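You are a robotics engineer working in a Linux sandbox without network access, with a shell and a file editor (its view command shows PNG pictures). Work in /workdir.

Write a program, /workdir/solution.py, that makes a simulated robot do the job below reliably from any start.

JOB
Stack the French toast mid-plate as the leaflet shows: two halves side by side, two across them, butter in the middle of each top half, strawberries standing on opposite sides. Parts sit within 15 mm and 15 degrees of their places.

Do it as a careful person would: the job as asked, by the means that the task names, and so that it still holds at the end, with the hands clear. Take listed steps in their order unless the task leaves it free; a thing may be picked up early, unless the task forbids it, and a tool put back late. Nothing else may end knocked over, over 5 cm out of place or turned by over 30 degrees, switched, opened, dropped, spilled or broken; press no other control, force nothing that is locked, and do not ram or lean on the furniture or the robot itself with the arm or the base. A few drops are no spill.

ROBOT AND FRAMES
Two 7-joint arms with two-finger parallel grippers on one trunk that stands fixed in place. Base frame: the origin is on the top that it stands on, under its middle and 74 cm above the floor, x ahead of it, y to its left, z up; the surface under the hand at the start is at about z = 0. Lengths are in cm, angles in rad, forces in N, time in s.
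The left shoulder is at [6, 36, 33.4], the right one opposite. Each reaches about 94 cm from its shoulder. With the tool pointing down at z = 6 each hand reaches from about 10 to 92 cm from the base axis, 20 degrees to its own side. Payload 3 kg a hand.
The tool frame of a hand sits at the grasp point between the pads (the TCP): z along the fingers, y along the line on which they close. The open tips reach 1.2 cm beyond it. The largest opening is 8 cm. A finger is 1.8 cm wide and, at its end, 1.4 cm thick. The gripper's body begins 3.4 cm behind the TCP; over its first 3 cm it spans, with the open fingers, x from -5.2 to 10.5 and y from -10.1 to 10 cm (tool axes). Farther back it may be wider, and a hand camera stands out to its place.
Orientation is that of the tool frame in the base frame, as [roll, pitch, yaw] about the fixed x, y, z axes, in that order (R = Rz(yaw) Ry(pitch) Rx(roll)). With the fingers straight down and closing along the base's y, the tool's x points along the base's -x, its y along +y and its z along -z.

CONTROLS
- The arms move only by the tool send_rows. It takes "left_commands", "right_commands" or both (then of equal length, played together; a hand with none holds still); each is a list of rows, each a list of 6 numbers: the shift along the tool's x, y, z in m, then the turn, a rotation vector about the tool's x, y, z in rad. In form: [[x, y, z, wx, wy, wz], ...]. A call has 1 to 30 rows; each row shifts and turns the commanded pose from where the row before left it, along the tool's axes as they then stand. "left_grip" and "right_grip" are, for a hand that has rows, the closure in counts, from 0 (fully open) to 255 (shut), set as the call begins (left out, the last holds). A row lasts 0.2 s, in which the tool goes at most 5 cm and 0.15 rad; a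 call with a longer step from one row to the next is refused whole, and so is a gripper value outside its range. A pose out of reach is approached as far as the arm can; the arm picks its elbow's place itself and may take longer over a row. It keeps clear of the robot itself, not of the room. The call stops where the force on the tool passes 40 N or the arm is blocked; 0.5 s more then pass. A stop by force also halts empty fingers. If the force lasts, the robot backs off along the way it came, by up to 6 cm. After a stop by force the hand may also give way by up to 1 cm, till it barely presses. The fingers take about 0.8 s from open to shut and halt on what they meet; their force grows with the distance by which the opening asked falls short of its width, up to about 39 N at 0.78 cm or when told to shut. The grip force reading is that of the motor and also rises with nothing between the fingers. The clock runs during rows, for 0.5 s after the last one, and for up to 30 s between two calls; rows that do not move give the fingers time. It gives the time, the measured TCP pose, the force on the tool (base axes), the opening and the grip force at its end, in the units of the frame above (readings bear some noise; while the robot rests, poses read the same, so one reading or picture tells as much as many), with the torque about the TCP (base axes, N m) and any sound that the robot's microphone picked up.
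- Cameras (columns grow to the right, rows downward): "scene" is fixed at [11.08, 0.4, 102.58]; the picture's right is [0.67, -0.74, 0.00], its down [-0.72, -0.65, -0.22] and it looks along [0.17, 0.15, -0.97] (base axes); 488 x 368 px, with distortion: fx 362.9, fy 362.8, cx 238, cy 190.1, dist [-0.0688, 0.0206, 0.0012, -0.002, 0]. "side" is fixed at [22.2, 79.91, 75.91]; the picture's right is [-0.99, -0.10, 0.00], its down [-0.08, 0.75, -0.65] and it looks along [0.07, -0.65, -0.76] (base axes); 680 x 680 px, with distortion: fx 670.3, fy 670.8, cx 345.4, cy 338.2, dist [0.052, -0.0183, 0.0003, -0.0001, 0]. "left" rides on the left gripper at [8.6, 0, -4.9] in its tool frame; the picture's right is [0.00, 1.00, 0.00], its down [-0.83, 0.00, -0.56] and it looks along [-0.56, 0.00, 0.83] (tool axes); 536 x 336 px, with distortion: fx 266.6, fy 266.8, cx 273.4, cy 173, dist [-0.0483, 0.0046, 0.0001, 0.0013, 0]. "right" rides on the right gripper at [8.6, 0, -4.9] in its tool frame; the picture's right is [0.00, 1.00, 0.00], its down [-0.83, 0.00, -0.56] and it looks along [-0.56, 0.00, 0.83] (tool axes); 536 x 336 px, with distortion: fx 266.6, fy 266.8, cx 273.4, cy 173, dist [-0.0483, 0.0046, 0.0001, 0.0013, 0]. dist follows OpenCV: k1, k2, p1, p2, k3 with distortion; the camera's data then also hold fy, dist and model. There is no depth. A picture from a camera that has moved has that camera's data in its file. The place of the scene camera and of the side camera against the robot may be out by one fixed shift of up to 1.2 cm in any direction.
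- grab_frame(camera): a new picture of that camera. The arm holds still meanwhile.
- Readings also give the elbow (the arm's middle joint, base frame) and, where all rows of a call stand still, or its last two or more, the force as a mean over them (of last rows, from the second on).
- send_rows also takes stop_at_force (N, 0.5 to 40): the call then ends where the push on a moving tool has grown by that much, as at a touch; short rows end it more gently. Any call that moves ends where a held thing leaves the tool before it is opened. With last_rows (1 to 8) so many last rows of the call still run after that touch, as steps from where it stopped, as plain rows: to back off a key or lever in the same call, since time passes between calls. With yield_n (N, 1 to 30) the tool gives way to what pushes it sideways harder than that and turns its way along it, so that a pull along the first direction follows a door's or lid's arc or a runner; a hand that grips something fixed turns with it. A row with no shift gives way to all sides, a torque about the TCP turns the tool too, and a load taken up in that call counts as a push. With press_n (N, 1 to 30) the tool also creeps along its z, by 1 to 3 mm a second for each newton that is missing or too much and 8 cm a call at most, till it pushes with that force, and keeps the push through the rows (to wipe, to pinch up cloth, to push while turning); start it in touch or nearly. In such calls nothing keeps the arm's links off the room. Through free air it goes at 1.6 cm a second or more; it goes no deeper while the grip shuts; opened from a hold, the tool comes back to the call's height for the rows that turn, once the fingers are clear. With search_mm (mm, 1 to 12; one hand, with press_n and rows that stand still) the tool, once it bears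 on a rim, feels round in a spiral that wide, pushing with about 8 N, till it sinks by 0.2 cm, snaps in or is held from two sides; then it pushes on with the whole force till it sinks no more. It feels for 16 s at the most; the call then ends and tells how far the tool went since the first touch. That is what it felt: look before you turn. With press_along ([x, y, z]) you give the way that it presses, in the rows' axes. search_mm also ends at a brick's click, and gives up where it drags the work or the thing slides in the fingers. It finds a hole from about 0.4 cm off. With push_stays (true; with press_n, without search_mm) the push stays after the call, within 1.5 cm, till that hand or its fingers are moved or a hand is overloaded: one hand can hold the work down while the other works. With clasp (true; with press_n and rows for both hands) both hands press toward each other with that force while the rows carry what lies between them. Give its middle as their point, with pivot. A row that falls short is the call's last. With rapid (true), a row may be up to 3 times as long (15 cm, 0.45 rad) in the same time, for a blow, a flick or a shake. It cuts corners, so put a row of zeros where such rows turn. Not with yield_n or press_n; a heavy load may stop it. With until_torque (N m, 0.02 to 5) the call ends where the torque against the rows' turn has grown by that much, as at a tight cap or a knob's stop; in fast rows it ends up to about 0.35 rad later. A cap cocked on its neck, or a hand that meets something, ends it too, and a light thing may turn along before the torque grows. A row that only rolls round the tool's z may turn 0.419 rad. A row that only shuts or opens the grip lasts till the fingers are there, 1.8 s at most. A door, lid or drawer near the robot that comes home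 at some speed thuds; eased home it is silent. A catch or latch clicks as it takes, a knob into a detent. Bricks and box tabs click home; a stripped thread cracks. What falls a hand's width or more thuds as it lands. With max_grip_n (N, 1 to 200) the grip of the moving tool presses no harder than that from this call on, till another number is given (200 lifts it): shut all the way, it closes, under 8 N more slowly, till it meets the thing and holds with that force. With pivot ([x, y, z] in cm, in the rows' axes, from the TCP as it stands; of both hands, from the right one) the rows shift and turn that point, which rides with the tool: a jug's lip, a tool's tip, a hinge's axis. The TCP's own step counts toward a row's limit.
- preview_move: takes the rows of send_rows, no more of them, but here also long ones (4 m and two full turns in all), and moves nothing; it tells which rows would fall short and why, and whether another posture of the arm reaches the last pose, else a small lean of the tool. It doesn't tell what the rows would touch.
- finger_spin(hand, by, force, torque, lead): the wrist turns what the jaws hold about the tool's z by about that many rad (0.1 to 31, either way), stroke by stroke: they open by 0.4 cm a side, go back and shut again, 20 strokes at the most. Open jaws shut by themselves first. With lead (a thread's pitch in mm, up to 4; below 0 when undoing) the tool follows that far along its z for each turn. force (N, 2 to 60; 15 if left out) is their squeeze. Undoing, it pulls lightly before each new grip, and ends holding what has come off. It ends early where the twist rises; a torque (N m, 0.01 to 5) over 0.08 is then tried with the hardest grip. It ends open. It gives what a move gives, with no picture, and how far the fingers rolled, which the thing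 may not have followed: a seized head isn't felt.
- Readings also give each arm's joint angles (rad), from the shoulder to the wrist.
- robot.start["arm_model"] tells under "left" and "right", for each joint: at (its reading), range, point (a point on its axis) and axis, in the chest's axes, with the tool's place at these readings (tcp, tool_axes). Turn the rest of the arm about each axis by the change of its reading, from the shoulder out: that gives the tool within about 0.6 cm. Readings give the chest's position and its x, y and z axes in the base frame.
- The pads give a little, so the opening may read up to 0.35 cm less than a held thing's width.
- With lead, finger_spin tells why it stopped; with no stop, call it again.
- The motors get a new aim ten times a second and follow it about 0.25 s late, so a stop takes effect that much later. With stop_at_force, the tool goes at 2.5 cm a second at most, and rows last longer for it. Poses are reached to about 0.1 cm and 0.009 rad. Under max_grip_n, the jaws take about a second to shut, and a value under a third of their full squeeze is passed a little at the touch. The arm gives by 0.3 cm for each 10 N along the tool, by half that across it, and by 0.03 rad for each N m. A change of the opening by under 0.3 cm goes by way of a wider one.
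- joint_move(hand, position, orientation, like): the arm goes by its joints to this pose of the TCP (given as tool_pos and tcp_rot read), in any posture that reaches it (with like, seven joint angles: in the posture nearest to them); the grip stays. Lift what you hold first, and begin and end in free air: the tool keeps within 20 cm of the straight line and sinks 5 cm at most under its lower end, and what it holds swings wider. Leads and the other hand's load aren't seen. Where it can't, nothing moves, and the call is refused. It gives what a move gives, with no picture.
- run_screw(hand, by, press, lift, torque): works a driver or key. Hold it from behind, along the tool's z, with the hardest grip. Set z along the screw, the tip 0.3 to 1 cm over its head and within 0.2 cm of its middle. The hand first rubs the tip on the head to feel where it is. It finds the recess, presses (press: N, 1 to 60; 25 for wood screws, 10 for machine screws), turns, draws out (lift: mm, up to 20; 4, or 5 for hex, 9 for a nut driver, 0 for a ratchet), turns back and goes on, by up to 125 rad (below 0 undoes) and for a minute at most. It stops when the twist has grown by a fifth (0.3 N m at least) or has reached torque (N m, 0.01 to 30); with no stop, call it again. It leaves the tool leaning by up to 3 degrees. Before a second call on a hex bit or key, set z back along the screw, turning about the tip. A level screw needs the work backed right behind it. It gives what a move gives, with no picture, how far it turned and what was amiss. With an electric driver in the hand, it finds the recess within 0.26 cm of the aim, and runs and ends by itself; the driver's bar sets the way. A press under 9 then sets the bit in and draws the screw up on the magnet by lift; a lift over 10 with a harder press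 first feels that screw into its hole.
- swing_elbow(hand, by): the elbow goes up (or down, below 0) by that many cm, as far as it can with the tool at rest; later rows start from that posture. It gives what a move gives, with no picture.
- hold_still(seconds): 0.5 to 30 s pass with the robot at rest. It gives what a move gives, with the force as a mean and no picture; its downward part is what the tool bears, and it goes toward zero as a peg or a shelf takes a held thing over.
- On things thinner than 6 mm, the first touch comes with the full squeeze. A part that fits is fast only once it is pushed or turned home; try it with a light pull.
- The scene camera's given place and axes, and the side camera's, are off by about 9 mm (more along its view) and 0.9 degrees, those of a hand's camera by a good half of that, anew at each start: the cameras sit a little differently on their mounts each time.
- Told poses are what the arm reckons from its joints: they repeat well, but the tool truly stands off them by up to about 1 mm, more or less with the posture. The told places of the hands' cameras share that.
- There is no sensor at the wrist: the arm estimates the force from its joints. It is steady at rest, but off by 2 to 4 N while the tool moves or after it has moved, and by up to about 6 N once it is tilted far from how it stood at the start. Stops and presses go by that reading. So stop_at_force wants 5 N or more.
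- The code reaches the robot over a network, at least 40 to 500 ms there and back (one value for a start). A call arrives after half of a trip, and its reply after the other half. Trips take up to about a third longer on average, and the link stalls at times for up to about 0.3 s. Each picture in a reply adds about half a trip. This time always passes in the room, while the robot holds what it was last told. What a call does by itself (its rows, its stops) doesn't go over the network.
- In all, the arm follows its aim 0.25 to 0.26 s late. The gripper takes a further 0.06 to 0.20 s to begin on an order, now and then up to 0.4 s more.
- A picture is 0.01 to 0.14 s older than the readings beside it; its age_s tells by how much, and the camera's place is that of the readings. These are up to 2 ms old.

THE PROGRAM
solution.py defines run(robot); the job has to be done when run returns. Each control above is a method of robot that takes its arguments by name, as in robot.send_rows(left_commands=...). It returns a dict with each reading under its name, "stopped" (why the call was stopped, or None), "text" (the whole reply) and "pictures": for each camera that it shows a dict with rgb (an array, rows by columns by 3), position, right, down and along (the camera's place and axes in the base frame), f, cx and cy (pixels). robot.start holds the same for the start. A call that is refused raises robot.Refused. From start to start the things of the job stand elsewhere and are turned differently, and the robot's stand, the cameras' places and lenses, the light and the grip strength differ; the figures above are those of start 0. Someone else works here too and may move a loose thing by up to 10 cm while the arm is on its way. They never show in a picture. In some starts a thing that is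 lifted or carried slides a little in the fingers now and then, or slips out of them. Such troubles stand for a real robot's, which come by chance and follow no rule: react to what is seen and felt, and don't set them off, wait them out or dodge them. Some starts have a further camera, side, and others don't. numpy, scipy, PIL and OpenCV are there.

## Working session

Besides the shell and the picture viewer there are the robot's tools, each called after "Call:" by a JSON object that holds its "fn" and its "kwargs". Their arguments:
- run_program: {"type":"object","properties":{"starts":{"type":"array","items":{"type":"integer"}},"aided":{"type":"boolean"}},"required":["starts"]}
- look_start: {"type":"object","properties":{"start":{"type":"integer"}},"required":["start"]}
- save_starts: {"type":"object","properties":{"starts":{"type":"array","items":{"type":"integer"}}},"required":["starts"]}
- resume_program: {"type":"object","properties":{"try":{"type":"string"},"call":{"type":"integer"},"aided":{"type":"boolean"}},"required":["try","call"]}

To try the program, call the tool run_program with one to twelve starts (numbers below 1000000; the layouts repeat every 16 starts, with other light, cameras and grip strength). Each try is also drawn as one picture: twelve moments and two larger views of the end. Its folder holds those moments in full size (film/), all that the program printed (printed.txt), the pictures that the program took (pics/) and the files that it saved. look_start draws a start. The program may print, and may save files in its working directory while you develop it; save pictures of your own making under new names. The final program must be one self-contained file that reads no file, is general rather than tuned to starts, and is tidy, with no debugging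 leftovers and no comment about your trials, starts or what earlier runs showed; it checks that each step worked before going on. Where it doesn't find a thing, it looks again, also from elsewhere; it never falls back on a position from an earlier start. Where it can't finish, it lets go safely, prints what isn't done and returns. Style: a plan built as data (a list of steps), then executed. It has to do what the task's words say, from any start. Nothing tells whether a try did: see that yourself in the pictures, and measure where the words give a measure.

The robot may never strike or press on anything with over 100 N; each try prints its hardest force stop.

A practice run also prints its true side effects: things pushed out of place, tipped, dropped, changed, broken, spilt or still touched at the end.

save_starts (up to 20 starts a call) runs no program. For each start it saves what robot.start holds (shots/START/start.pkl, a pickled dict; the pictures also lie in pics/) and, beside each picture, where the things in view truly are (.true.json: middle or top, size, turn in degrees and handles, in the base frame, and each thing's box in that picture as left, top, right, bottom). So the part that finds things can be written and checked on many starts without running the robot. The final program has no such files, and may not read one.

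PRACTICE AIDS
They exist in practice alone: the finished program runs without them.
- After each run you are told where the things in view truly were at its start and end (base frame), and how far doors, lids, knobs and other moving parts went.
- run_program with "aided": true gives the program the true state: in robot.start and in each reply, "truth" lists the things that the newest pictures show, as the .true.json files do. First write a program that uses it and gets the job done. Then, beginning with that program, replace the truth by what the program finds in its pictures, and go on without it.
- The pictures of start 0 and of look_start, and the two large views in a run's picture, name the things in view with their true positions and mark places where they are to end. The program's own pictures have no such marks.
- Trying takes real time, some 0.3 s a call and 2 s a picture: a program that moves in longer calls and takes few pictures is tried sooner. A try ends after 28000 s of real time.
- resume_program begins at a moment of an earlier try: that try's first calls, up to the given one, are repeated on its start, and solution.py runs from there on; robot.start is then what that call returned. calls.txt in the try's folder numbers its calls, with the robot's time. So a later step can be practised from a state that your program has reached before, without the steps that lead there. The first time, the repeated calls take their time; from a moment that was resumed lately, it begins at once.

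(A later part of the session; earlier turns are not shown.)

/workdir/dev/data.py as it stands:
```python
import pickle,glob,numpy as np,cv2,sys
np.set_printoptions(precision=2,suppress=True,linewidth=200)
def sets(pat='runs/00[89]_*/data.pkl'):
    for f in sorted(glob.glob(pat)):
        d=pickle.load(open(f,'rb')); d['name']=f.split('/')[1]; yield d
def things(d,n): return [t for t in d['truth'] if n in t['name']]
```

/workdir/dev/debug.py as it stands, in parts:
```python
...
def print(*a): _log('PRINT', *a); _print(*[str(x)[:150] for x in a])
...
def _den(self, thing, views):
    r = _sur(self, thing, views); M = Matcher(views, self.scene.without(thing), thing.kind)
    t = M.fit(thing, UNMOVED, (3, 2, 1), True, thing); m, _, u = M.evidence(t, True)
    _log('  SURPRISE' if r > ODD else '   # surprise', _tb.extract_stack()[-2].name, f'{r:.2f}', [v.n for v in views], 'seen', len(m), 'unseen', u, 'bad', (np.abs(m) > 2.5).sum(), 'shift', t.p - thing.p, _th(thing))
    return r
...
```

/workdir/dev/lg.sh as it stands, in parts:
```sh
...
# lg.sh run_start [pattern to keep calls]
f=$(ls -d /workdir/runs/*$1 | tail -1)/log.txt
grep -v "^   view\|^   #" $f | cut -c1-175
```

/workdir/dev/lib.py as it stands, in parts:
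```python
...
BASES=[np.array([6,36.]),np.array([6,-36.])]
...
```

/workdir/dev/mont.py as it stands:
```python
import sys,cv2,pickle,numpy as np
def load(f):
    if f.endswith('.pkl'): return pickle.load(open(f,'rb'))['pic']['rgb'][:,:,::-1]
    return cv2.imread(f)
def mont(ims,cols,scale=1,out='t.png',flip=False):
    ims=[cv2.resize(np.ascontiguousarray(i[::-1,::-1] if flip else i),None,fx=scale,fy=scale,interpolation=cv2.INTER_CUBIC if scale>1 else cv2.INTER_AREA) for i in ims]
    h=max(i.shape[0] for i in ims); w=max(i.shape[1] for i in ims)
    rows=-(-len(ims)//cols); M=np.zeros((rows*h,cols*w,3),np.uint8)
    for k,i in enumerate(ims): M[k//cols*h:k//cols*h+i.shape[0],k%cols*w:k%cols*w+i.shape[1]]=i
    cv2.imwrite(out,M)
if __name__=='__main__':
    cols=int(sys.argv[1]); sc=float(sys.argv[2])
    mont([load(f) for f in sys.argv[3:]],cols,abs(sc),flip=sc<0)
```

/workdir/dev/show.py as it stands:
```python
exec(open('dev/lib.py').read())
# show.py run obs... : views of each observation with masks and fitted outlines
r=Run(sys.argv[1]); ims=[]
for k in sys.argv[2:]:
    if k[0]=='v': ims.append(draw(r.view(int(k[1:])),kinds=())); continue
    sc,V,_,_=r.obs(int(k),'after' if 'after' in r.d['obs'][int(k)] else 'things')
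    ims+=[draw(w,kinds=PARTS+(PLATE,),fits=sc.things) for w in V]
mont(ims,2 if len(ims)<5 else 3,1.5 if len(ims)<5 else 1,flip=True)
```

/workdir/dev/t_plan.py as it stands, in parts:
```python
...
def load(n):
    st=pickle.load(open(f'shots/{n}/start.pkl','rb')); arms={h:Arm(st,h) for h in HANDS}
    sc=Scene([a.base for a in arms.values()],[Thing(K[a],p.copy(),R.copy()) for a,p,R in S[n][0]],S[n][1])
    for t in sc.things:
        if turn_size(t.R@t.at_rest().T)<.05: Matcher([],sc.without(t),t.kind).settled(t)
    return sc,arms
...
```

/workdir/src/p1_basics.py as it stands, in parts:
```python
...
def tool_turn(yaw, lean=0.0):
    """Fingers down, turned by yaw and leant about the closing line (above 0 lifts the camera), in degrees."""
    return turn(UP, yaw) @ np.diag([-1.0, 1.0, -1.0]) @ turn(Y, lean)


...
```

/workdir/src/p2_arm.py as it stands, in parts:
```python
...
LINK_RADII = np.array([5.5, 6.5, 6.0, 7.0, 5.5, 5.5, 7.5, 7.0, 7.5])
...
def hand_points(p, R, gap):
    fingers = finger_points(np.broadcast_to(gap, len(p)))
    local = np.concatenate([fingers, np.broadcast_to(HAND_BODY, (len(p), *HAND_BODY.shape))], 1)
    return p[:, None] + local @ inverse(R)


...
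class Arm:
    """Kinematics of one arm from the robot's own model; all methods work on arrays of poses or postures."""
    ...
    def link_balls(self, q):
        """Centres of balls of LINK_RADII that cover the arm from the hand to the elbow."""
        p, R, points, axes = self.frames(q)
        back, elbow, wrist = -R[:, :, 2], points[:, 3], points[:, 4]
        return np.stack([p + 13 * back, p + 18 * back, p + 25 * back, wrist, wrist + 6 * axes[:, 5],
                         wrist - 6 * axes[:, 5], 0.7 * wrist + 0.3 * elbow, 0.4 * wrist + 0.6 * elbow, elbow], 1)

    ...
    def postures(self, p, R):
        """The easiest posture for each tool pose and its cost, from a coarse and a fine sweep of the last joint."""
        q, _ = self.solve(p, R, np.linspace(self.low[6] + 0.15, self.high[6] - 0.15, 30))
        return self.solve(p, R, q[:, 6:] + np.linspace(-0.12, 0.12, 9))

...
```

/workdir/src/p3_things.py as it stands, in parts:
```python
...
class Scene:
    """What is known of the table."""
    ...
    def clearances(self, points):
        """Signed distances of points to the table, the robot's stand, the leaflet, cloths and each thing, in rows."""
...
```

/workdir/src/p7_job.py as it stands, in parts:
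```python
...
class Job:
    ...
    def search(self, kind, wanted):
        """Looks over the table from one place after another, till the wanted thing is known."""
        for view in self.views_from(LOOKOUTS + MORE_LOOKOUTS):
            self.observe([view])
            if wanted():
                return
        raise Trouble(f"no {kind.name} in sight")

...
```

Call:
{"fn": "run_program", "kwargs": {"starts": [2,5,0,6], "aided": true}}

```text
start 2: the program ran to its end; ended at 659 s after 380 calls; force stops 0; side effects: none; picture: runs/015_start2/film.png
truly, at the start (base frame, cm): breakfast plate middle [32.6, 14.4, 1.1], turned -93.0 degrees; french toast half middle [36.5, 50.7, 1.6], turned -133.0 degrees; french toast half middle [34.3, 37.1, 1.6], turned -134.0 degrees; butter piece middle [15.2, 9.8, 0.8], turned 113.0 degrees; hulled strawberry middle [18.9, -24.7, 1.8], turned 88.0 degrees; french toast half middle [28.6, 42.8, 1.6], turned -136.0 degrees; french toast half middle [42.2, 45.0, 1.6], turned -137.0 degrees; butter piece middle [13.6, -9.0, 0.8], turned 129.0 degrees; hulled strawberry middle [20.3, -17.4, 3.0], turned 176.0 degrees; serving leaflet middle [63.0, 26.7, 13.3], turned -89.0 degrees; large skillet middle [41.3, 49.9, 3.6], turned -135.0 degrees; orange napkin middle [52.0, -8.6, 0.7], its own corners [[38.8, -12.5, 0.1], [64.5, -13.5, 0.1], [65.1, -0.2, 0.1], [38.9, -2.7, 0.1]], 46% lying open; garnish board middle [26.5, -15.8, 0.6], turned -16.0 degrees
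truly, at the end (base frame, cm): breakfast plate middle [32.6, 14.4, 1.1], turned -93.0 degrees; french toast half middle [35.2, 14.5, 1.6], turned -90.0 degrees; french toast half middle [32.6, 11.6, 3.8], turned 180.0 degrees; butter piece middle [32.5, 11.6, 5.7], turned 90.0 degrees; hulled strawberry middle [32.4, 22.0, 2.3], turned 95.0 degrees; french toast half middle [32.5, 16.9, 3.8], turned -180.0 degrees; french toast half middle [29.8, 14.4, 1.6], turned -90.0 degrees; butter piece middle [32.6, 17.1, 5.7], turned 90.0 degrees; hulled strawberry middle [32.4, 6.6, 2.3], turned 165.0 degrees; folded yellow t-shirt middle [41.5, -65.5, 3.1], turned -89.0 degrees; folded yellow t-shirt middle [42.5, -65.0, 1.0], turned -91.0 degrees; teal t-shirt middle [13.9, -65.9, 3.3], its own corners (two of the hem, then the upper outer ends) [[18.4, -65.3, 0.3], [14.3, -64.6, 0.1], [9.2, -58.7, 0.1], [15.8, -76.1, 0.1]], the middle of its top edge [8.5, -67.3, 0.7], 21% lying open; large skillet middle [41.3, 49.9, 3.6], turned -135.0 degrees

start 5: the program ran to its end; ended at 925 s after 468 calls; force stops 0; side effects: none; picture: runs/015_start5/film.png
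truly, at the start (base frame, cm): breakfast plate middle [31.4, 16.1, 1.1], turned -89.0 degrees; french toast half middle [36.5, 50.7, 1.6], turned -133.0 degrees; french toast half middle [34.3, 37.1, 1.6], turned -134.0 degrees; butter piece middle [26.6, -18.6, 2.0], turned 82.0 degrees; hulled strawberry middle [14.4, -17.9, 1.8], turned 131.0 degrees; french toast half middle [28.6, 42.8, 1.6], turned -136.0 degrees; french toast half middle [42.2, 45.0, 1.6], turned -137.0 degrees; butter piece middle [13.4, 3.1, 0.8], turned -139.0 degrees; hulled strawberry middle [35.1, -27.4, 1.8], turned 26.0 degrees; large skillet middle [41.3, 49.9, 3.6], turned -135.0 degrees; orange napkin middle [52.0, -8.6, 0.7], its own corners [[38.8, -12.5, 0.1], [64.5, -13.5, 0.1], [65.1, -0.2, 0.1], [38.9, -2.7, 0.1]], 46% lying open; serving leaflet middle [62.6, 22.3, 13.3], turned -92.0 degrees; striped towel middle [50.9, -32.3, 0.5], its own corners [[43.3, -18.0, 0.1], [42.4, -46.3, 0.1], [62.6, -46.4, 0.1], [60.4, -17.9, 0.1]], 48% lying open
truly, at the end (base frame, cm): breakfast plate middle [31.4, 16.1, 1.1], turned -89.0 degrees; french toast half middle [34.0, 16.1, 1.6], turned -90.0 degrees; french toast half middle [31.4, 13.4, 3.8], turned 180.0 degrees; butter piece middle [31.5, 18.8, 5.7], turned 90.0 degrees; hulled strawberry middle [31.4, 23.6, 2.3], turned -167.0 degrees; french toast half middle [31.4, 18.7, 3.8], turned -180.0 degrees; french toast half middle [28.7, 16.1, 1.6], turned 90.0 degrees; butter piece middle [31.3, 13.4, 5.7], turned -180.0 degrees; hulled strawberry middle [31.4, 8.3, 2.3], turned 155.0 degrees; folded yellow t-shirt middle [41.5, -65.5, 3.1], turned -89.0 degrees; folded yellow t-shirt middle [42.5, -65.0, 1.0], turned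 -91.0 degrees; teal t-shirt middle [13.9, -65.9, 3.3], its own corners (two of the hem, then the upper outer ends) [[18.4, -65.3, 0.3], [14.3, -64.6, 0.1], [9.2, -58.7, 0.1], [15.8, -76.1, 0.1]], the middle of its top edge [8.5, -67.3, 0.7], 21% lying open; large skillet middle [41.3, 49.9, 3.6], turned -135.0 degrees
Could not set down the far bottom half: the part slipped out of the fingers
Could not stand a strawberry on the right: no way to get at the part

start 0: the program ran to its end; ended at 849 s after 469 calls; force stops 0; side effects: none; picture: runs/015_start0/film.png
truly, at the start (base frame, cm): breakfast plate middle [29.1, 12.6, 1.1], turned -81.0 degrees; french toast half middle [36.5, 50.7, 1.6], turned -133.0 degrees; french toast half middle [34.3, 37.1, 1.6], turned -134.0 degrees; butter piece middle [29.8, -25.3, 0.8], turned -111.0 degrees; hulled strawberry middle [27.5, -7.9, 3.0], turned 53.0 degrees; french toast half middle [28.6, 42.8, 1.6], turned -136.0 degrees; french toast half middle [42.2, 45.0, 1.6], turned -137.0 degrees; butter piece middle [15.8, -9.4, 0.8], turned -14.0 degrees; hulled strawberry middle [19.6, -25.2, 1.3], turned 117.0 degrees; large skillet middle [41.3, 49.9, 3.6], turned -135.0 degrees; serving leaflet middle [62.0, 23.0, 13.3], turned -90.0 degrees; orange napkin middle [52.0, -8.6, 0.7], its own corners [[38.8, -12.5, 0.1], [64.5, -13.5, 0.1], [65.1, -0.2, 0.1], [38.9, -2.7, 0.1]], 46% lying open
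truly, at the end (base frame, cm): breakfast plate middle [29.1, 12.6, 1.1], turned -81.0 degrees; french toast half middle [31.7, 12.7, 1.6], turned -90.0 degrees; french toast half middle [29.2, 9.9, 3.8], turned 180.0 degrees; butter piece middle [29.0, 15.4, 5.7], turned -90.0 degrees; hulled strawberry middle [29.0, 4.8, 2.3], turned 22.0 degrees; french toast half middle [29.0, 15.3, 3.8], turned 180.0 degrees; french toast half middle [26.2, 12.8, 1.6], turned -90.0 degrees; butter piece middle [28.9, 9.9, 5.7], turned 0.0 degrees; hulled strawberry middle [29.0, 20.6, 2.3], turned 152.0 degrees; folded yellow t-shirt middle [41.5, -65.5, 3.1], turned -89.0 degrees; folded yellow t-shirt middle [42.5, -65.0, 1.0], turned -91.0 degrees; teal t-shirt middle [13.9, -65.9, 3.3], its own corners (two of the hem, then the upper outer ends) [[18.4, -65.3, 0.3], [14.3, -64.6, 0.1], [9.2, -58.7, 0.1], [15.8, -76.1, 0.1]], the middle of its top edge [8.5, -67.3, 0.7], 21% lying open; large skillet middle [41.3, 49.9, 3.6], turned -135.0 degrees
Could not stand a strawberry on the left: the strawberry does not seem to be where it was

start 6: the program ran to its end; ended at 777 s after 418 calls; force stops 0; side effects: none; picture: runs/015_start6/film.png
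truly, at the start (base frame, cm): breakfast plate middle [32.0, -1.5, 1.1], turned -90.0 degrees; french toast half middle [36.5, 35.7, 1.6], turned -133.0 degrees; french toast half middle [34.3, 22.1, 1.6], turned -134.0 degrees; butter piece middle [32.2, -39.5, 1.3], turned -174.0 degrees; hulled strawberry middle [35.8, -20.0, 1.8], turned 100.0 degrees; french toast half middle [28.6, 27.8, 1.6], turned -136.0 degrees; french toast half middle [42.2, 30.0, 1.6], turned -137.0 degrees; butter piece middle [27.7, -17.3, 0.8], turned -88.0 degrees; hulled strawberry middle [34.8, -31.2, 1.8], turned -106.0 degrees; orange napkin middle [52.0, -23.6, 0.7], its own corners [[38.8, -27.5, 0.1], [64.5, -28.5, 0.1], [65.1, -15.2, 0.1], [38.9, -17.7, 0.1]], 46% lying open; serving leaflet middle [62.4, 7.5, 13.3], turned -90.0 degrees; striped towel middle [50.9, -47.3, 0.5], its own corners [[43.3, -33.0, 0.1], [42.4, -61.3, 0.1], [62.6, -61.4, 0.1], [60.4, -32.9, 0.1]], 48% lying open; large skillet middle [41.3, 34.9, 3.6], turned -135.0 degrees; garnish board middle [26.2, -28.0, 0.6], turned 0.0 degrees
truly, at the end (base frame, cm): breakfast plate middle [32.0, -1.5, 1.1], turned -90.0 degrees; french toast half middle [32.0, 1.1, 3.8], turned 180.0 degrees; french toast half middle [29.3, -1.4, 1.6], turned -90.0 degrees; butter piece middle [32.0, 1.2, 5.7], turned 0.0 degrees; hulled strawberry middle [32.0, -9.4, 2.3], turned 5.0 degrees; french toast half middle [32.0, -4.3, 3.8], turned -180.0 degrees; french toast half middle [34.6, -1.4, 1.6], turned -90.0 degrees; butter piece middle [31.9, -4.3, 5.7], turned -90.0 degrees; hulled strawberry middle [32.0, 6.3, 2.3], turned -6.0 degrees; folded yellow t-shirt middle [41.5, -80.5, 3.1], turned -89.0 degrees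; folded yellow t-shirt middle [42.5, -80.0, 1.0], turned -91.0 degrees; teal t-shirt middle [13.9, -80.9, 3.3], its own corners (two of the hem, then the upper outer ends) [[18.4, -80.3, 0.3], [14.3, -79.6, 0.1], [9.2, -73.7, 0.1], [15.8, -91.1, 0.1]], the middle of its top edge [8.5, -82.3, 0.7], 21% lying open; striped towel middle [50.9, -47.3, 0.5], its own corners [[43.3, -33.0, 0.1], [42.4, -61.3, 0.1], [62.6, -61.4, 0.1], [60.4, -32.9, 0.1]], 48% lying open; large skillet middle [41.3, 34.9, 3.6], turned -135.0 degrees
Could not lay butter on the right top half: the butter does not seem to be where it was
```

```bash
cd /workdir && cat > dev/dig.py <<'E'
import sys,glob,re,numpy as np
# dig.py run [-a]: anomalies in the logs
for d in sorted(glob.glob(f'/workdir/runs/{sys.argv[1]}*')):
    L=open(d+'/log.txt').read().split('\n'); print('==',d[14:],[l for l in L if l.startswith('END cpu')][0][4:] if any(l.startswith('END cpu') for l in L) else 'NO END'); step='';shown=None;last=''
    for l in L:
        if l.startswith('STEP'): step=l.split(' cpu')[0]
        if 'CARRY' in l or 'PUSH' in l: last=l
        e=re.search(r'ERR \[(.*?)\] dyaw (\S+) ttilt (\S+)',l); dd=re.search(r' d (\d\.\d\d)',l)
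        bad=l.startswith('  obs') and not l.startswith('  obs 0 ') and ('pan [' not in l) and (e and np.abs(np.array(e[1].split(),float)).max()>(.3 if 'board' not in l else .6) or dd and float(dd[1])>.44 or 'GONE' in l or 'DENIED' in l or 'NEW' in l and not l.startswith('  obs 1 '))
        if bad or 'TROUBLE' in l and 'as much as was asked' not in l or 'SURPRISE' in l or 'Traceback' in l or 'REFUSED' in l or 'Error' in l or 'heard' in l or 'sound' in l or '-a' in sys.argv and l is last or l is last and '-> ' in l and float(l.split('-> [')[1].split()[2].strip(']'))<3.2 and 'CARRY' in l and 'toast' not in l and abs(float(l.split('-> [')[1].split()[2].strip(']'))-2.3)>.05:
            if shown!=step: print(step); shown=step
            print(re.sub(r' +',' ',l)[:185])
E
python3 dev/dig.py 015; grep -h "# surprise perform" runs/015*/log.txt | awk '{print $4, $7"/"$9}' | tr '\n' ' '
```

```text
== 015_start0 cpu 121 wall 637 calls 469 pics 105
STEP set down the near bottom half 0
 SURPRISE inspect 0.24 [10, 11] seen 96 unseen 0 bad 23 shift [-0.11 -0.02 -0.02] toast [42.1 45. 1.6] yaw 44 tilt 0 d 0.26 ERR [-0.1 0. 0. ] dyaw 1 ttilt 0
STEP stand a strawberry on the left 0
 CARRY left strawberry [ 19.42 -25.21 1.41] y-88 l-8 gap 4.9/3.18 -> [ 24.5 -17.5 2.61] y-90 l-8 tcp [ 19.38 -24.36 2.25] [ 24.5 -16.66 3.53]
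 SURPRISE inspect 0.26 [82, 83] seen 96 unseen 0 bad 0 shift [-0.34 0.14 -0.03] strawb [ 24.5 -17.5 2.61] yaw 0 tilt 108 d 0.00 ERR [ 0.2 -0.1 0.11] dyaw 0 ttilt 108
STEP stand a strawberry on the left 1
 CARRY left strawberry [ 24.16 -17.31 2.61] y89 l-38 gap 4.9/3.18 -> [ 21.5 -19. 3. ] y-60 l54 tcp [ 24.17 -16.92 3.33] [ 21.85 -19.61 2.9 ]
 SURPRISE inspect 0.35 [88, 89] seen 96 unseen 0 bad 0 shift [ 0.03 -0.5 -0.04] strawb [ 21.5 -19. 3. ] yaw -150 tilt 0 d 0.00 ERR [-0.2 0.5 0. ] dyaw 0 ttilt 0
STEP stand a strawberry on the left 2
 SURPRISE confirm 1.00 [92] seen 48 unseen 0 bad 48 shift [-0.01 -0.01 -0.01] strawb [ 21.57 -19.49 3. ] yaw -147 tilt 0 d 0.20 ERR [-0.13 0.01 0. ] dyaw 0 ttilt 0
 TROUBLE the strawberry does not seem to be where it was
STEP stand a strawberry on the left 3
 SURPRISE inspect 1.00 [93, 94] seen 96 unseen 0 bad 96 shift [-0.03 -0.03 -0.01] strawb [ 21.57 -19.49 3. ] yaw -147 tilt 0 d 0.20 ERR [-8.23 -5.79 0. ] dyaw 0 ttilt 0
 obs 53 NEW strawb [ 29.65 -13.71 3. ] yaw 4 tilt 0 d 0.22 ERR [-0.15 -0.01 -0. ] dyaw 0 ttilt 0 
 obs 53 GONE strawb [ 21.57 -19.49 3. ] yaw -147 tilt 0 d 0.20 ERR [-8.23 -5.79 0. ] dyaw 0 ttilt 0
== 015_start2 cpu 85 wall 487 calls 380 pics 86
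STEP set down the far bottom half 0
 SURPRISE inspect 0.23 [16, 17] seen 94 unseen 2 bad 22 shift [ 0.01 0. -0.12] toast [36.51 50.61 1.6 ] yaw 47 tilt 0 d 0.16 ERR [ 0.01 -0.09 -0. ] dyaw -0 ttilt 0
== 015_start5 cpu 111 wall 657 calls 468 pics 98
STEP set down the near bottom half 0
 SURPRISE inspect 0.27 [10, 11] seen 96 unseen 0 bad 26 shift [-0.05 0.1 0.01] toast [42.17 44.94 1.6 ] yaw 43 tilt 0 d 0.23 ERR [-0.03 -0.06 0. ] dyaw 0 ttilt 0
STEP set down the far bottom half 0
 TROUBLE stopped in row 8 (left hand): the held thing left the tool; the commanded pose is now the measured one
 TROUBLE the part slipped out of the fingers
STEP set down the far bottom half 1
 obs 9 NEW toast [34.38 37.18 1.6 ] yaw 45 tilt 0 d 0.31 ERR [-0.02 -0.12 -0. ] dyaw -0 ttilt 0 
STEP stand a strawberry on the right 0
 # 352 joint_move REFUSED it found no way there; nothing moved
 # 354 joint_move REFUSED it found no way there; nothing moved
 # 357 joint_move REFUSED it found no way there; nothing moved
 TROUBLE no clear way for the left hand
 # 360 joint_move REFUSED it found no way there; nothing moved
 # 361 joint_move REFUSED it found no way there; nothing moved
 # 363 joint_move REFUSED it found no way there; nothing moved
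 TROUBLE no clear way for the left hand
 TROUBLE the left hand fell short
 TROUBLE the left hand fell short
 TROUBLE the left hand fell short
 TROUBLE the left hand fell short
 TROUBLE no way to get at the part
STEP stand a strawberry on the left 0
 SURPRISE inspect 1.00 [84, 85] seen 96 unseen 0 bad 96 shift [-0.13 0.24 -0.09] strawb [ 14.37 -17.89 1.8 ] yaw 2 tilt 0 d 0.19 ERR [-2.03 4.91 0. ] dyaw 0 ttilt 0
 obs 51 NEW strawb [ 16.38 -22.77 1.8 ] yaw 11 tilt 0 d 0.15 ERR [-0.02 0.03 0. ] dyaw 0 ttilt 0 
 obs 51 GONE strawb [ 14.37 -17.89 1.8 ] yaw 2 tilt 0 d 0.19 ERR [-2.03 4.91 0. ] dyaw 0 ttilt 0
STEP stand a strawberry on the left 1
 # 422 joint_move REFUSED it found no way there; nothing moved
 # 425 joint_move REFUSED it found no way there; nothing moved
 TROUBLE no clear way for the left hand
 TROUBLE the left hand fell short
 SURPRISE inspect 0.27 [92, 93] seen 96 unseen 0 bad 0 shift [-0.08 -0.35 -0.14] strawb [31.33 23.92 2.3 ] yaw 75 tilt 0 d 0.00 ERR [-0.07 0.32 0. ] dyaw 0 ttilt 0
== 015_start6 cpu 101 wall 578 calls 418 pics 95
STEP set down the far bottom half 0
 SURPRISE perform 0.22 [19] seen 47 unseen 1 bad 1 shift [0.19 0.14 0.21] toast [42.06 29.94 1.6 ] yaw 43 tilt 0 d 0.21 ERR [-0.14 -0.06 -0. ] dyaw 0 ttilt 0
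STEP lay butter on the right top half 0
 SURPRISE confirm 1.00 [60] seen 48 unseen 0 bad 48 shift [ 0.02 -0.01 -0.01] butter [ 27.61 -17.39 0.8 ] yaw 2 tilt 0 d 0.19 ERR [-0.09 -0.09 0. ] dyaw -0 ttilt 0
 TROUBLE the butter does not seem to be where it was
STEP lay butter on the right top half 1
 SURPRISE inspect 1.00 [61, 62] seen 96 unseen 0 bad 96 shift [ 0.05 -0.01 -0.01] butter [ 27.61 -17.39 0.8 ] yaw 2 tilt 0 d 0.19 ERR [ 8.11 -2.19 0. ] dyaw 1 ttilt 0
 obs 37 NEW butter [ 19.31 -15.29 0.8 ] yaw 91 tilt 0 d 0.17 ERR [-0.19 -0.09 0. ] dyaw -0 ttilt 0 
 obs 37 GONE butter [ 27.61 -17.39 0.8 ] yaw 2 tilt 0 d 0.19 ERR [ 8.11 -2.19 0. ] dyaw 1 ttilt 0
STEP lay butter on the right top half 2
 SURPRISE perform 0.67 [68] seen 48 unseen 0 bad 32 shift [ 0.1 -0.16 -0.1 ] butter [ 19.35 -15.31 0.8 ] yaw 1 tilt 0 d 0.19 ERR [-0.15 -0.11 -0. ] dyaw 0 ttilt 0
STEP lay butter on the left top half 0
 CARRY right butter [ 32.1 -39.62 1.3 ] y-84 l39 gap 4.3/2.60 -> [ 35. -49. 0.8] y90 l-30 tcp [ 32.14 -39.99 2.17] [ 35. -49.67 1.9 ]
0.16 39/9 0.13 39/9 0.00 16/32 0.00 17/31 0.10 48/0 0.10 40/8 0.08 32/16 0.12 32/16 0.18 48/0 0.09 48/0 0.11 48/0 0.12 48/0 0.09 42/6 0.10 48/0 0.14 39/9 0.10 38/10 0.00 18/30 0.09 48/0 0.08 48/0 0.08 37/11 0.08 32/16 0.11 32/16 0.11 48/0 0.07 48/0 0.10 48/0 0.22 36/12 0.08 41/7 0.12 38/10 0.14 37/11 0.00 17/31 0.11 48/0 0.14 48/0 0.19 48/0 0.03 32/16 0.11 34/14 0.16 48/0 0.08 48/0 0.06 48/0 0.18 47/1 0.17 48/0 0.00 17/31 0.00 17/31 0.10 40/8 0.14 48/0 0.07 32/16 0.00 2/46 0.08 48/0 0.11 48/0 0.10 48/0 0.14 41/7 
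```

```bash
cd /workdir && grep -B4 -A4 "held thing left" runs/015_start5/log.txt | head -12 | cut -c1-200; echo; awk '/STEP stand a strawberry on the right 0/,/STEP stand a strawberry on the right 1/' runs/015_start5/log.txt | cut -c1-260; python3 dev/show.py 015_start6 v67 v68
```

```text
   # surprise perform 0.12 [21] seen 38 unseen 10 bad 0 shift [-0.02 -0.1   0.13] toast  [34.23 37.17  1.6 ] yaw 46 tilt 0 d 0.12  ERR [-0.07  0.07  0.  ] dyaw -0 ttilt 0
   # 86 t179 send_ l 9 {'stop_at_force': 7} [34.31 37.27  2.58] y46 l16 F [ 0.5 -0.7 -0.3] gap 6.48 sq 0.1 
  CARRY left toast half [34.23 37.17  1.6 ] y46 l16 gap 6.6/4.90 -> [34.98 16.12  1.6 ] y-90 l16 tcp [34.35 37.29  2.58] [34.98 15.95  2.66]
   # 87 t181 send_ l 1 {'left_grip': 255} [34.31 37.27  2.59] y46 l16 F [ 0.5 -0.4  0. ] gap 4.76 sq 3.3 
   # 88 t183 send_ l 30  [36.2  36.25  9.08] y40 l15 F [ 0.2 -1.8  0.1] gap 3.2 sq 0.1 STOP stopped in row 8 (left hand): the held thing left the tool; the commanded pose is now the measured one
  TROUBLE stopped in row 8 (left hand): the held thing left the tool; the commanded pose is now the measured one
   # 89 t186 send_ l 7  [34.36 37.32  5.04] y46 l16 F [ 0.1 -2.5  0.9] gap 0.0 sq 8.5 
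  TROUBLE the part slipped out of the fingers
PRINT Could not set down the far bottom half: the part slipped out of the fingers
   # 90 t187 send_ l 1 {'left_grip': 236} [34.36 37.32  5.04] y46 l16 F [ 0.2 -2.4  0.7] gap 0.6 sq 0.2 

STEP stand a strawberry on the right 0 cpu 80 wall 476
   # 342 t684 send_ l 21  [ 13.2  -15.84  12.54] y120 l23 F [ 0.4 -1.2 -0.2] gap 7.96 sq 0.1 
   view 76 left call 343
   # 344 t686 send_ l 2  [ 13.26 -15.84  17.95] y120 l23 F [ 0.4 -1.9 -1.6] gap 7.96 sq 0.1 
   # 345 t690 joint l 0  [ 14.73 -15.89  18.02] y-100 l0 F [ 0.8 -1.   0.3] gap 7.96 sq 0.1 
   # 346 t691 send_ l 2  [ 14.64 -15.87  12.65] y-100 l-0 F [-1.  -0.2  1.7] gap 7.96 sq 0.1 
   view 77 left call 347
   # surprise inspect 0.12 [76, 77] seen 96 unseen 0 bad 0 shift [ 0.08 -0.02 -0.15] strawb [ 14.33 -17.89   1.8 ] yaw -2 tilt 0 d 0.15  ERR [-0.07  0.01 -0.  ] dyaw 0 ttilt 0
  obs 44 fit board [ 25.58 -17.95   0.6 ] yaw -178 tilt 0 d 0.19  ERR [-0.02 -0.05  0.  ] dyaw -0 ttilt 0 moved 0.01
  obs 45 fit strawb [ 14.37 -17.89   1.8 ] yaw 2 tilt 0 d 0.19  ERR [-0.03  0.01  0.  ] dyaw 0 ttilt 0 moved 0.04
   # 348 preview left hand would fall short: row 5, 6 (row 5: the arm would meet the robot's body; short by 0.4 cm and 0.087 rad; no clear posture reaches the last pose from here; it does with the tool turned by [-0.1
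   # 349 preview left hand would fall short: row 6, 7 (row 6: the arm would meet the robot's body; short by 0.4 cm and 0.087 rad; no clear posture reaches the last pose from here; it does with the tool turned by [-0.1
   # 350 preview left hand would fall short: row 6 (row 6: the arm would meet the robot's body; short by 2.4 cm and 0.0 rad; no clear posture reaches the last pose from here; it does with the tool turned by [-0.192, 0
   # 351 t698 send_ l 4  [ 14.65 -15.9   24.98] y-100 l-0 F [ 0.4 -2.   0. ] gap 7.96 sq 0.1 
   # 352 joint_move REFUSED it found no way there; nothing moved
   # 353 t700 send_ l 3  [ 14.63 -15.93  33.09] y-100 l-0 F [-0.9 -0.7 -1. ] gap 7.96 sq 0.1 
   # 354 joint_move REFUSED it found no way there; nothing moved
   # 355 t702 send_ l 1  [ 14.65 -15.95  32.91] y-100 l0 F [-0.8 -0.7 -0.6] gap 7.96 sq 0.1 
   # 356 t705 joint l 0  [33.02 28.82 32.97] y-0 l0 F [ 0.2 -1.9  0.5] gap 7.96 sq 0.0 
   # 357 joint_move REFUSED it found no way there; nothing moved
  TROUBLE no clear way for the left hand
   # 358 preview left hand would fall short: row 15 (row 15: the arm would meet the robot's body; short by 0.7 cm and 0.0 rad; no clear posture reaches the last pose from here; it does with the tool turned by [-0.227,
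   # 359 preview left hand would fall short: row 21 (row 21: the arm would meet the robot's body; short by 0.8 cm and 0.0 rad; no clear posture reaches the last pose from here; it does with the tool turned by [-0.227,
   # 360 joint_move REFUSED it found no way there; nothing moved
   # 361 joint_move REFUSED it found no way there; nothing moved
   # 362 t709 send_ l 1  [33.02 28.79 32.97] y-0 l0 F [ 0.3 -2.2  0.5] gap 7.96 sq 0.0 
   # 363 joint_move REFUSED it found no way there; nothing moved
  TROUBLE no clear way for the left hand
   # 364 preview left hand would fall short: row 15 (row 15: the arm would meet the robot's body; short by 0.7 cm and 0.0 rad; no clear posture reaches the last pose from here; it does with the tool turned by [-0.227,
   # 365 preview left hand would fall short: row 21 (row 21: the arm would meet the robot's body; short by 0.8 cm and 0.0 rad; no clear posture reaches the last pose from here; it does with the tool turned by [-0.227,
   # 366 t714 joint l 0  [ 13.85 -14.    17.96] y-30 l16 F [0.4 0.2 0.4] gap 7.96 sq 0.0 
   # 367 t717 send_ l 3  [ 14.43 -17.24  10.92] y-30 l16 F [-0.4  0.3  0.1] gap 7.96 sq 0.1 
  TROUBLE the left hand fell short
   # 368 preview left hand would fall short: row 2 (row 2: the arm would meet the other arm; short by 1.9 cm and 0.0 rad; no clear posture reaches the last pose from here; it does with the tool turned by [-0.209, 0.12
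   # 369 preview left hand would fall short: row 2, 3 (row 2: the arm would meet the other arm; short by 1.0 cm and 0.0 rad; no clear posture reaches the last pose from here; it does with the tool turned by [-0.209, 0
   # 370 t720 send_ l 5  [ 14.15 -15.    18.68] y-30 l16 F [-0.1 -1.4 -0.9] gap 7.96 sq 0.0 
  TROUBLE the left hand fell short
   # 371 preview left hand would fall short: row 7 (row 7: the arm would meet the robot's body; short by 0.9 cm and 0.0 rad; no clear posture reaches the last pose from here; it does with the tool turned by [-0.244, 0
   # 372 t722 send_ l 5  [ 14.15 -15.02  18.64] y-30 l16 F [-0.2 -1.2 -0.6] gap 7.96 sq 0.1 
  TROUBLE the left hand fell short
   # 373 preview left hand would fall short: row 7 (row 7: the arm would meet the robot's body; short by 0.9 cm and 0.0 rad; no clear posture reaches the last pose from here; it does with the tool turned by [-0.244, 0
   # 374 t724 send_ l 5  [ 14.15 -15.02  18.64] y-30 l16 F [-0.1 -1.3 -0.4] gap 7.96 sq 0.1 
  TROUBLE the left hand fell short
  TROUBLE no way to get at the part
PRINT Could not stand a strawberry on the right: no way to get at the part
STEP stand a strawberry on the right 1 cpu 88 wall 514
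```

```bash
cd /workdir && grep -h "preview" runs/01[45]*/log.txt | sed 's/.*(row [0-9]*: //; s/;.*//' | sort | uniq -c; cat > dev/t_stand.py <<'E'
exec(open('dev/lib.py').read())
st=pickle.load(open('shots/5/start.pkl','rb')); arm=Arm(st,'left'); sc=Scene(BASES)
for p,y,l in (([14.43,-17.24,10.92],-30,16),([14.15,-15,18.68],-30,16),([13.85,-14,18],-30,16),([14.65,-15.9,12.6],-100,0),([13.2,-15.8,12.5],120,23),([12.93,-21.03,1.65],15,16),([12.9,-13.58,1.85],-145,0)):
    p=np.array(p)[None]; R=tool_turn(y,l)[None]; q,c=arm.postures(p,R); b=arm.link_balls(q)
    print(p[0],y,l,q[0],c,'balls',(sc.clearances(b)[1]-LINK_RADII)[0],'hand',sc.clearances(hand_points(p,R,8.))[1].min())
E
python3 dev/t_stand.py; python3 -c "
import pickle
st=pickle.load(open('/workdir/shots/5/start.pkl','rb')); print(st['text'][:300])"
```

```text
      7 the arm would meet the other arm
     19 the arm would meet the robot's body
[ 14.43 -17.24  10.92] -30 16 [1.32 0.41 0.05 2.11 0.25 0.83 0.65] [0.01] balls [ 2.4   1.16  2.02  5.95 12.05  3.49  4.43  3.75  8.65] hand 3.163232952334716
[ 14.15 -15.    18.68] -30 16 [1.29 0.2  0.07 2.18 0.23 0.96 0.68] [0.01] balls [ 3.76  2.81  3.67  8.11 13.96  5.94  3.64  5.06 12.8 ] hand -0.7039589473631178
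[ 13.85 -14.    18.  ] -30 16 [ 1.43  0.19 -0.08  2.22  0.27  0.94  0.65] [0.01] balls [ 4.49  3.49  4.18  7.83 13.44  6.4   2.99  4.73 12.6 ] hand -0.0793831209804079
[ 14.65 -15.9   12.6 ] -100 0 [ 1.43  0.28 -0.02  2.31  0.01  0.56 -0.35] [0.] balls [ 3.39  2.38  2.88  4.88 11.48  2.16  1.28  3.44 10.34] hand 5.610487714077775
[ 13.2 -15.8  12.5] 120 23 [ 1.43  0.26 -0.1   2.45 -1.03  0.1  -1.84] [0.09] balls [ 6.63  3.94  1.86  5.62 11.96  2.89  3.6   5.79 11.14] hand 4.666688461945083
[ 12.93 -21.03   1.65] 15 16 [1.36 0.64 0.07 2.07 0.55 0.46 1.18] [0.03] balls [ 6.19  3.19  2.58  5.03 10.64  1.79  3.07  1.89  4.65] hand 2.518686686187543
[ 12.9  -13.58   1.85] -145 0 [ 1.43  0.51  0.    2.35 -0.    0.29 -1.1 ] [0.] balls [ 7.03  5.5   4.46  2.61  9.59 -0.67  0.46  1.81  5.55] hand 2.052822307885734
clock: 0.0
left_tool_pos: [47.67, 51.13, 33.15]
left_tcp_rot: [-3.142, 0.0, -3.141]
left_force: [0.0, 0.0, 0.0]
left_ft_torque: [0.0, 0.0, 0.0]
left_finger_gap: 8.0
left_grip_force: 0.0
left_joint angles: [-0.354, -0.311, 0.005, 2.407, 0.002, 1.045, -0.349]
left_elbow: [4.29, 35.3, 66.01]
right_tool
```

View /workdir/t.png

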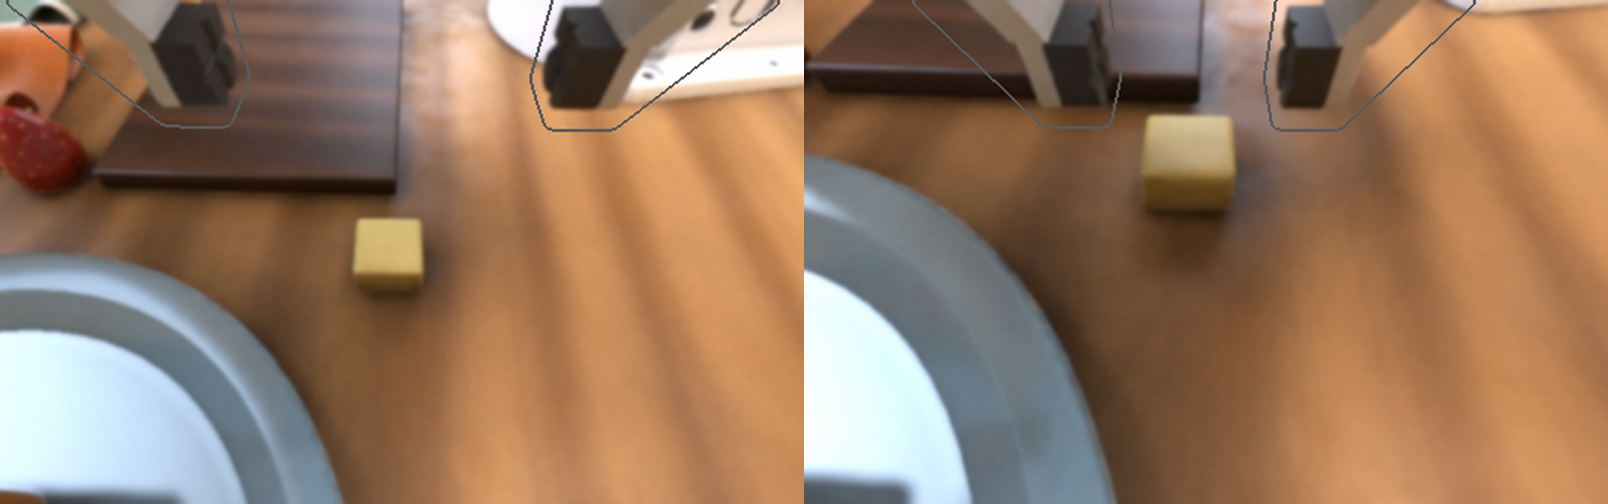

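```bash
cd /workdir && python3 dev/t_masks.py -s butte 01[45]; cp t.png t1.png;  python3 dev/t_masks.py -s toast 01[45] >/dev/null; python3 -c "
import cv2,numpy as np
a,b=cv2.imread('t1.png'),cv2.imread('t.png'); cv2.imwrite('t.png',np.vstack([a[:400],b]))"
```

```text
butte        n 88 bad mean 0.032 >0.2: 4 >0.4: 2 cost 0.320 | steep n 15 bad 0.003 max 0.02
butte/plate  n 82 bad mean 0.007 >0.2: 0 >0.4: 0 cost 0.276 | steep n 34 bad 0.002 max 0.06
straw        n 128 bad mean 0.005 >0.2: 0 >0.4: 0 cost 0.274 | steep n 34 bad 0.001 max 0.02
straw/plate  n 49 bad mean 0.025 >0.2: 0 >0.4: 0 cost 0.292 | steep n 18 bad 0.017 max 0.19
toast        n 253 bad mean 0.025 >0.2: 11 >0.4: 10 cost 0.244 | steep n 58 bad 0.000 max 0.02
toast/plate  n 432 bad mean 0.007 >0.2: 2 >0.4: 1 cost 0.231 | steep n 195 bad 0.004 max 0.13
```

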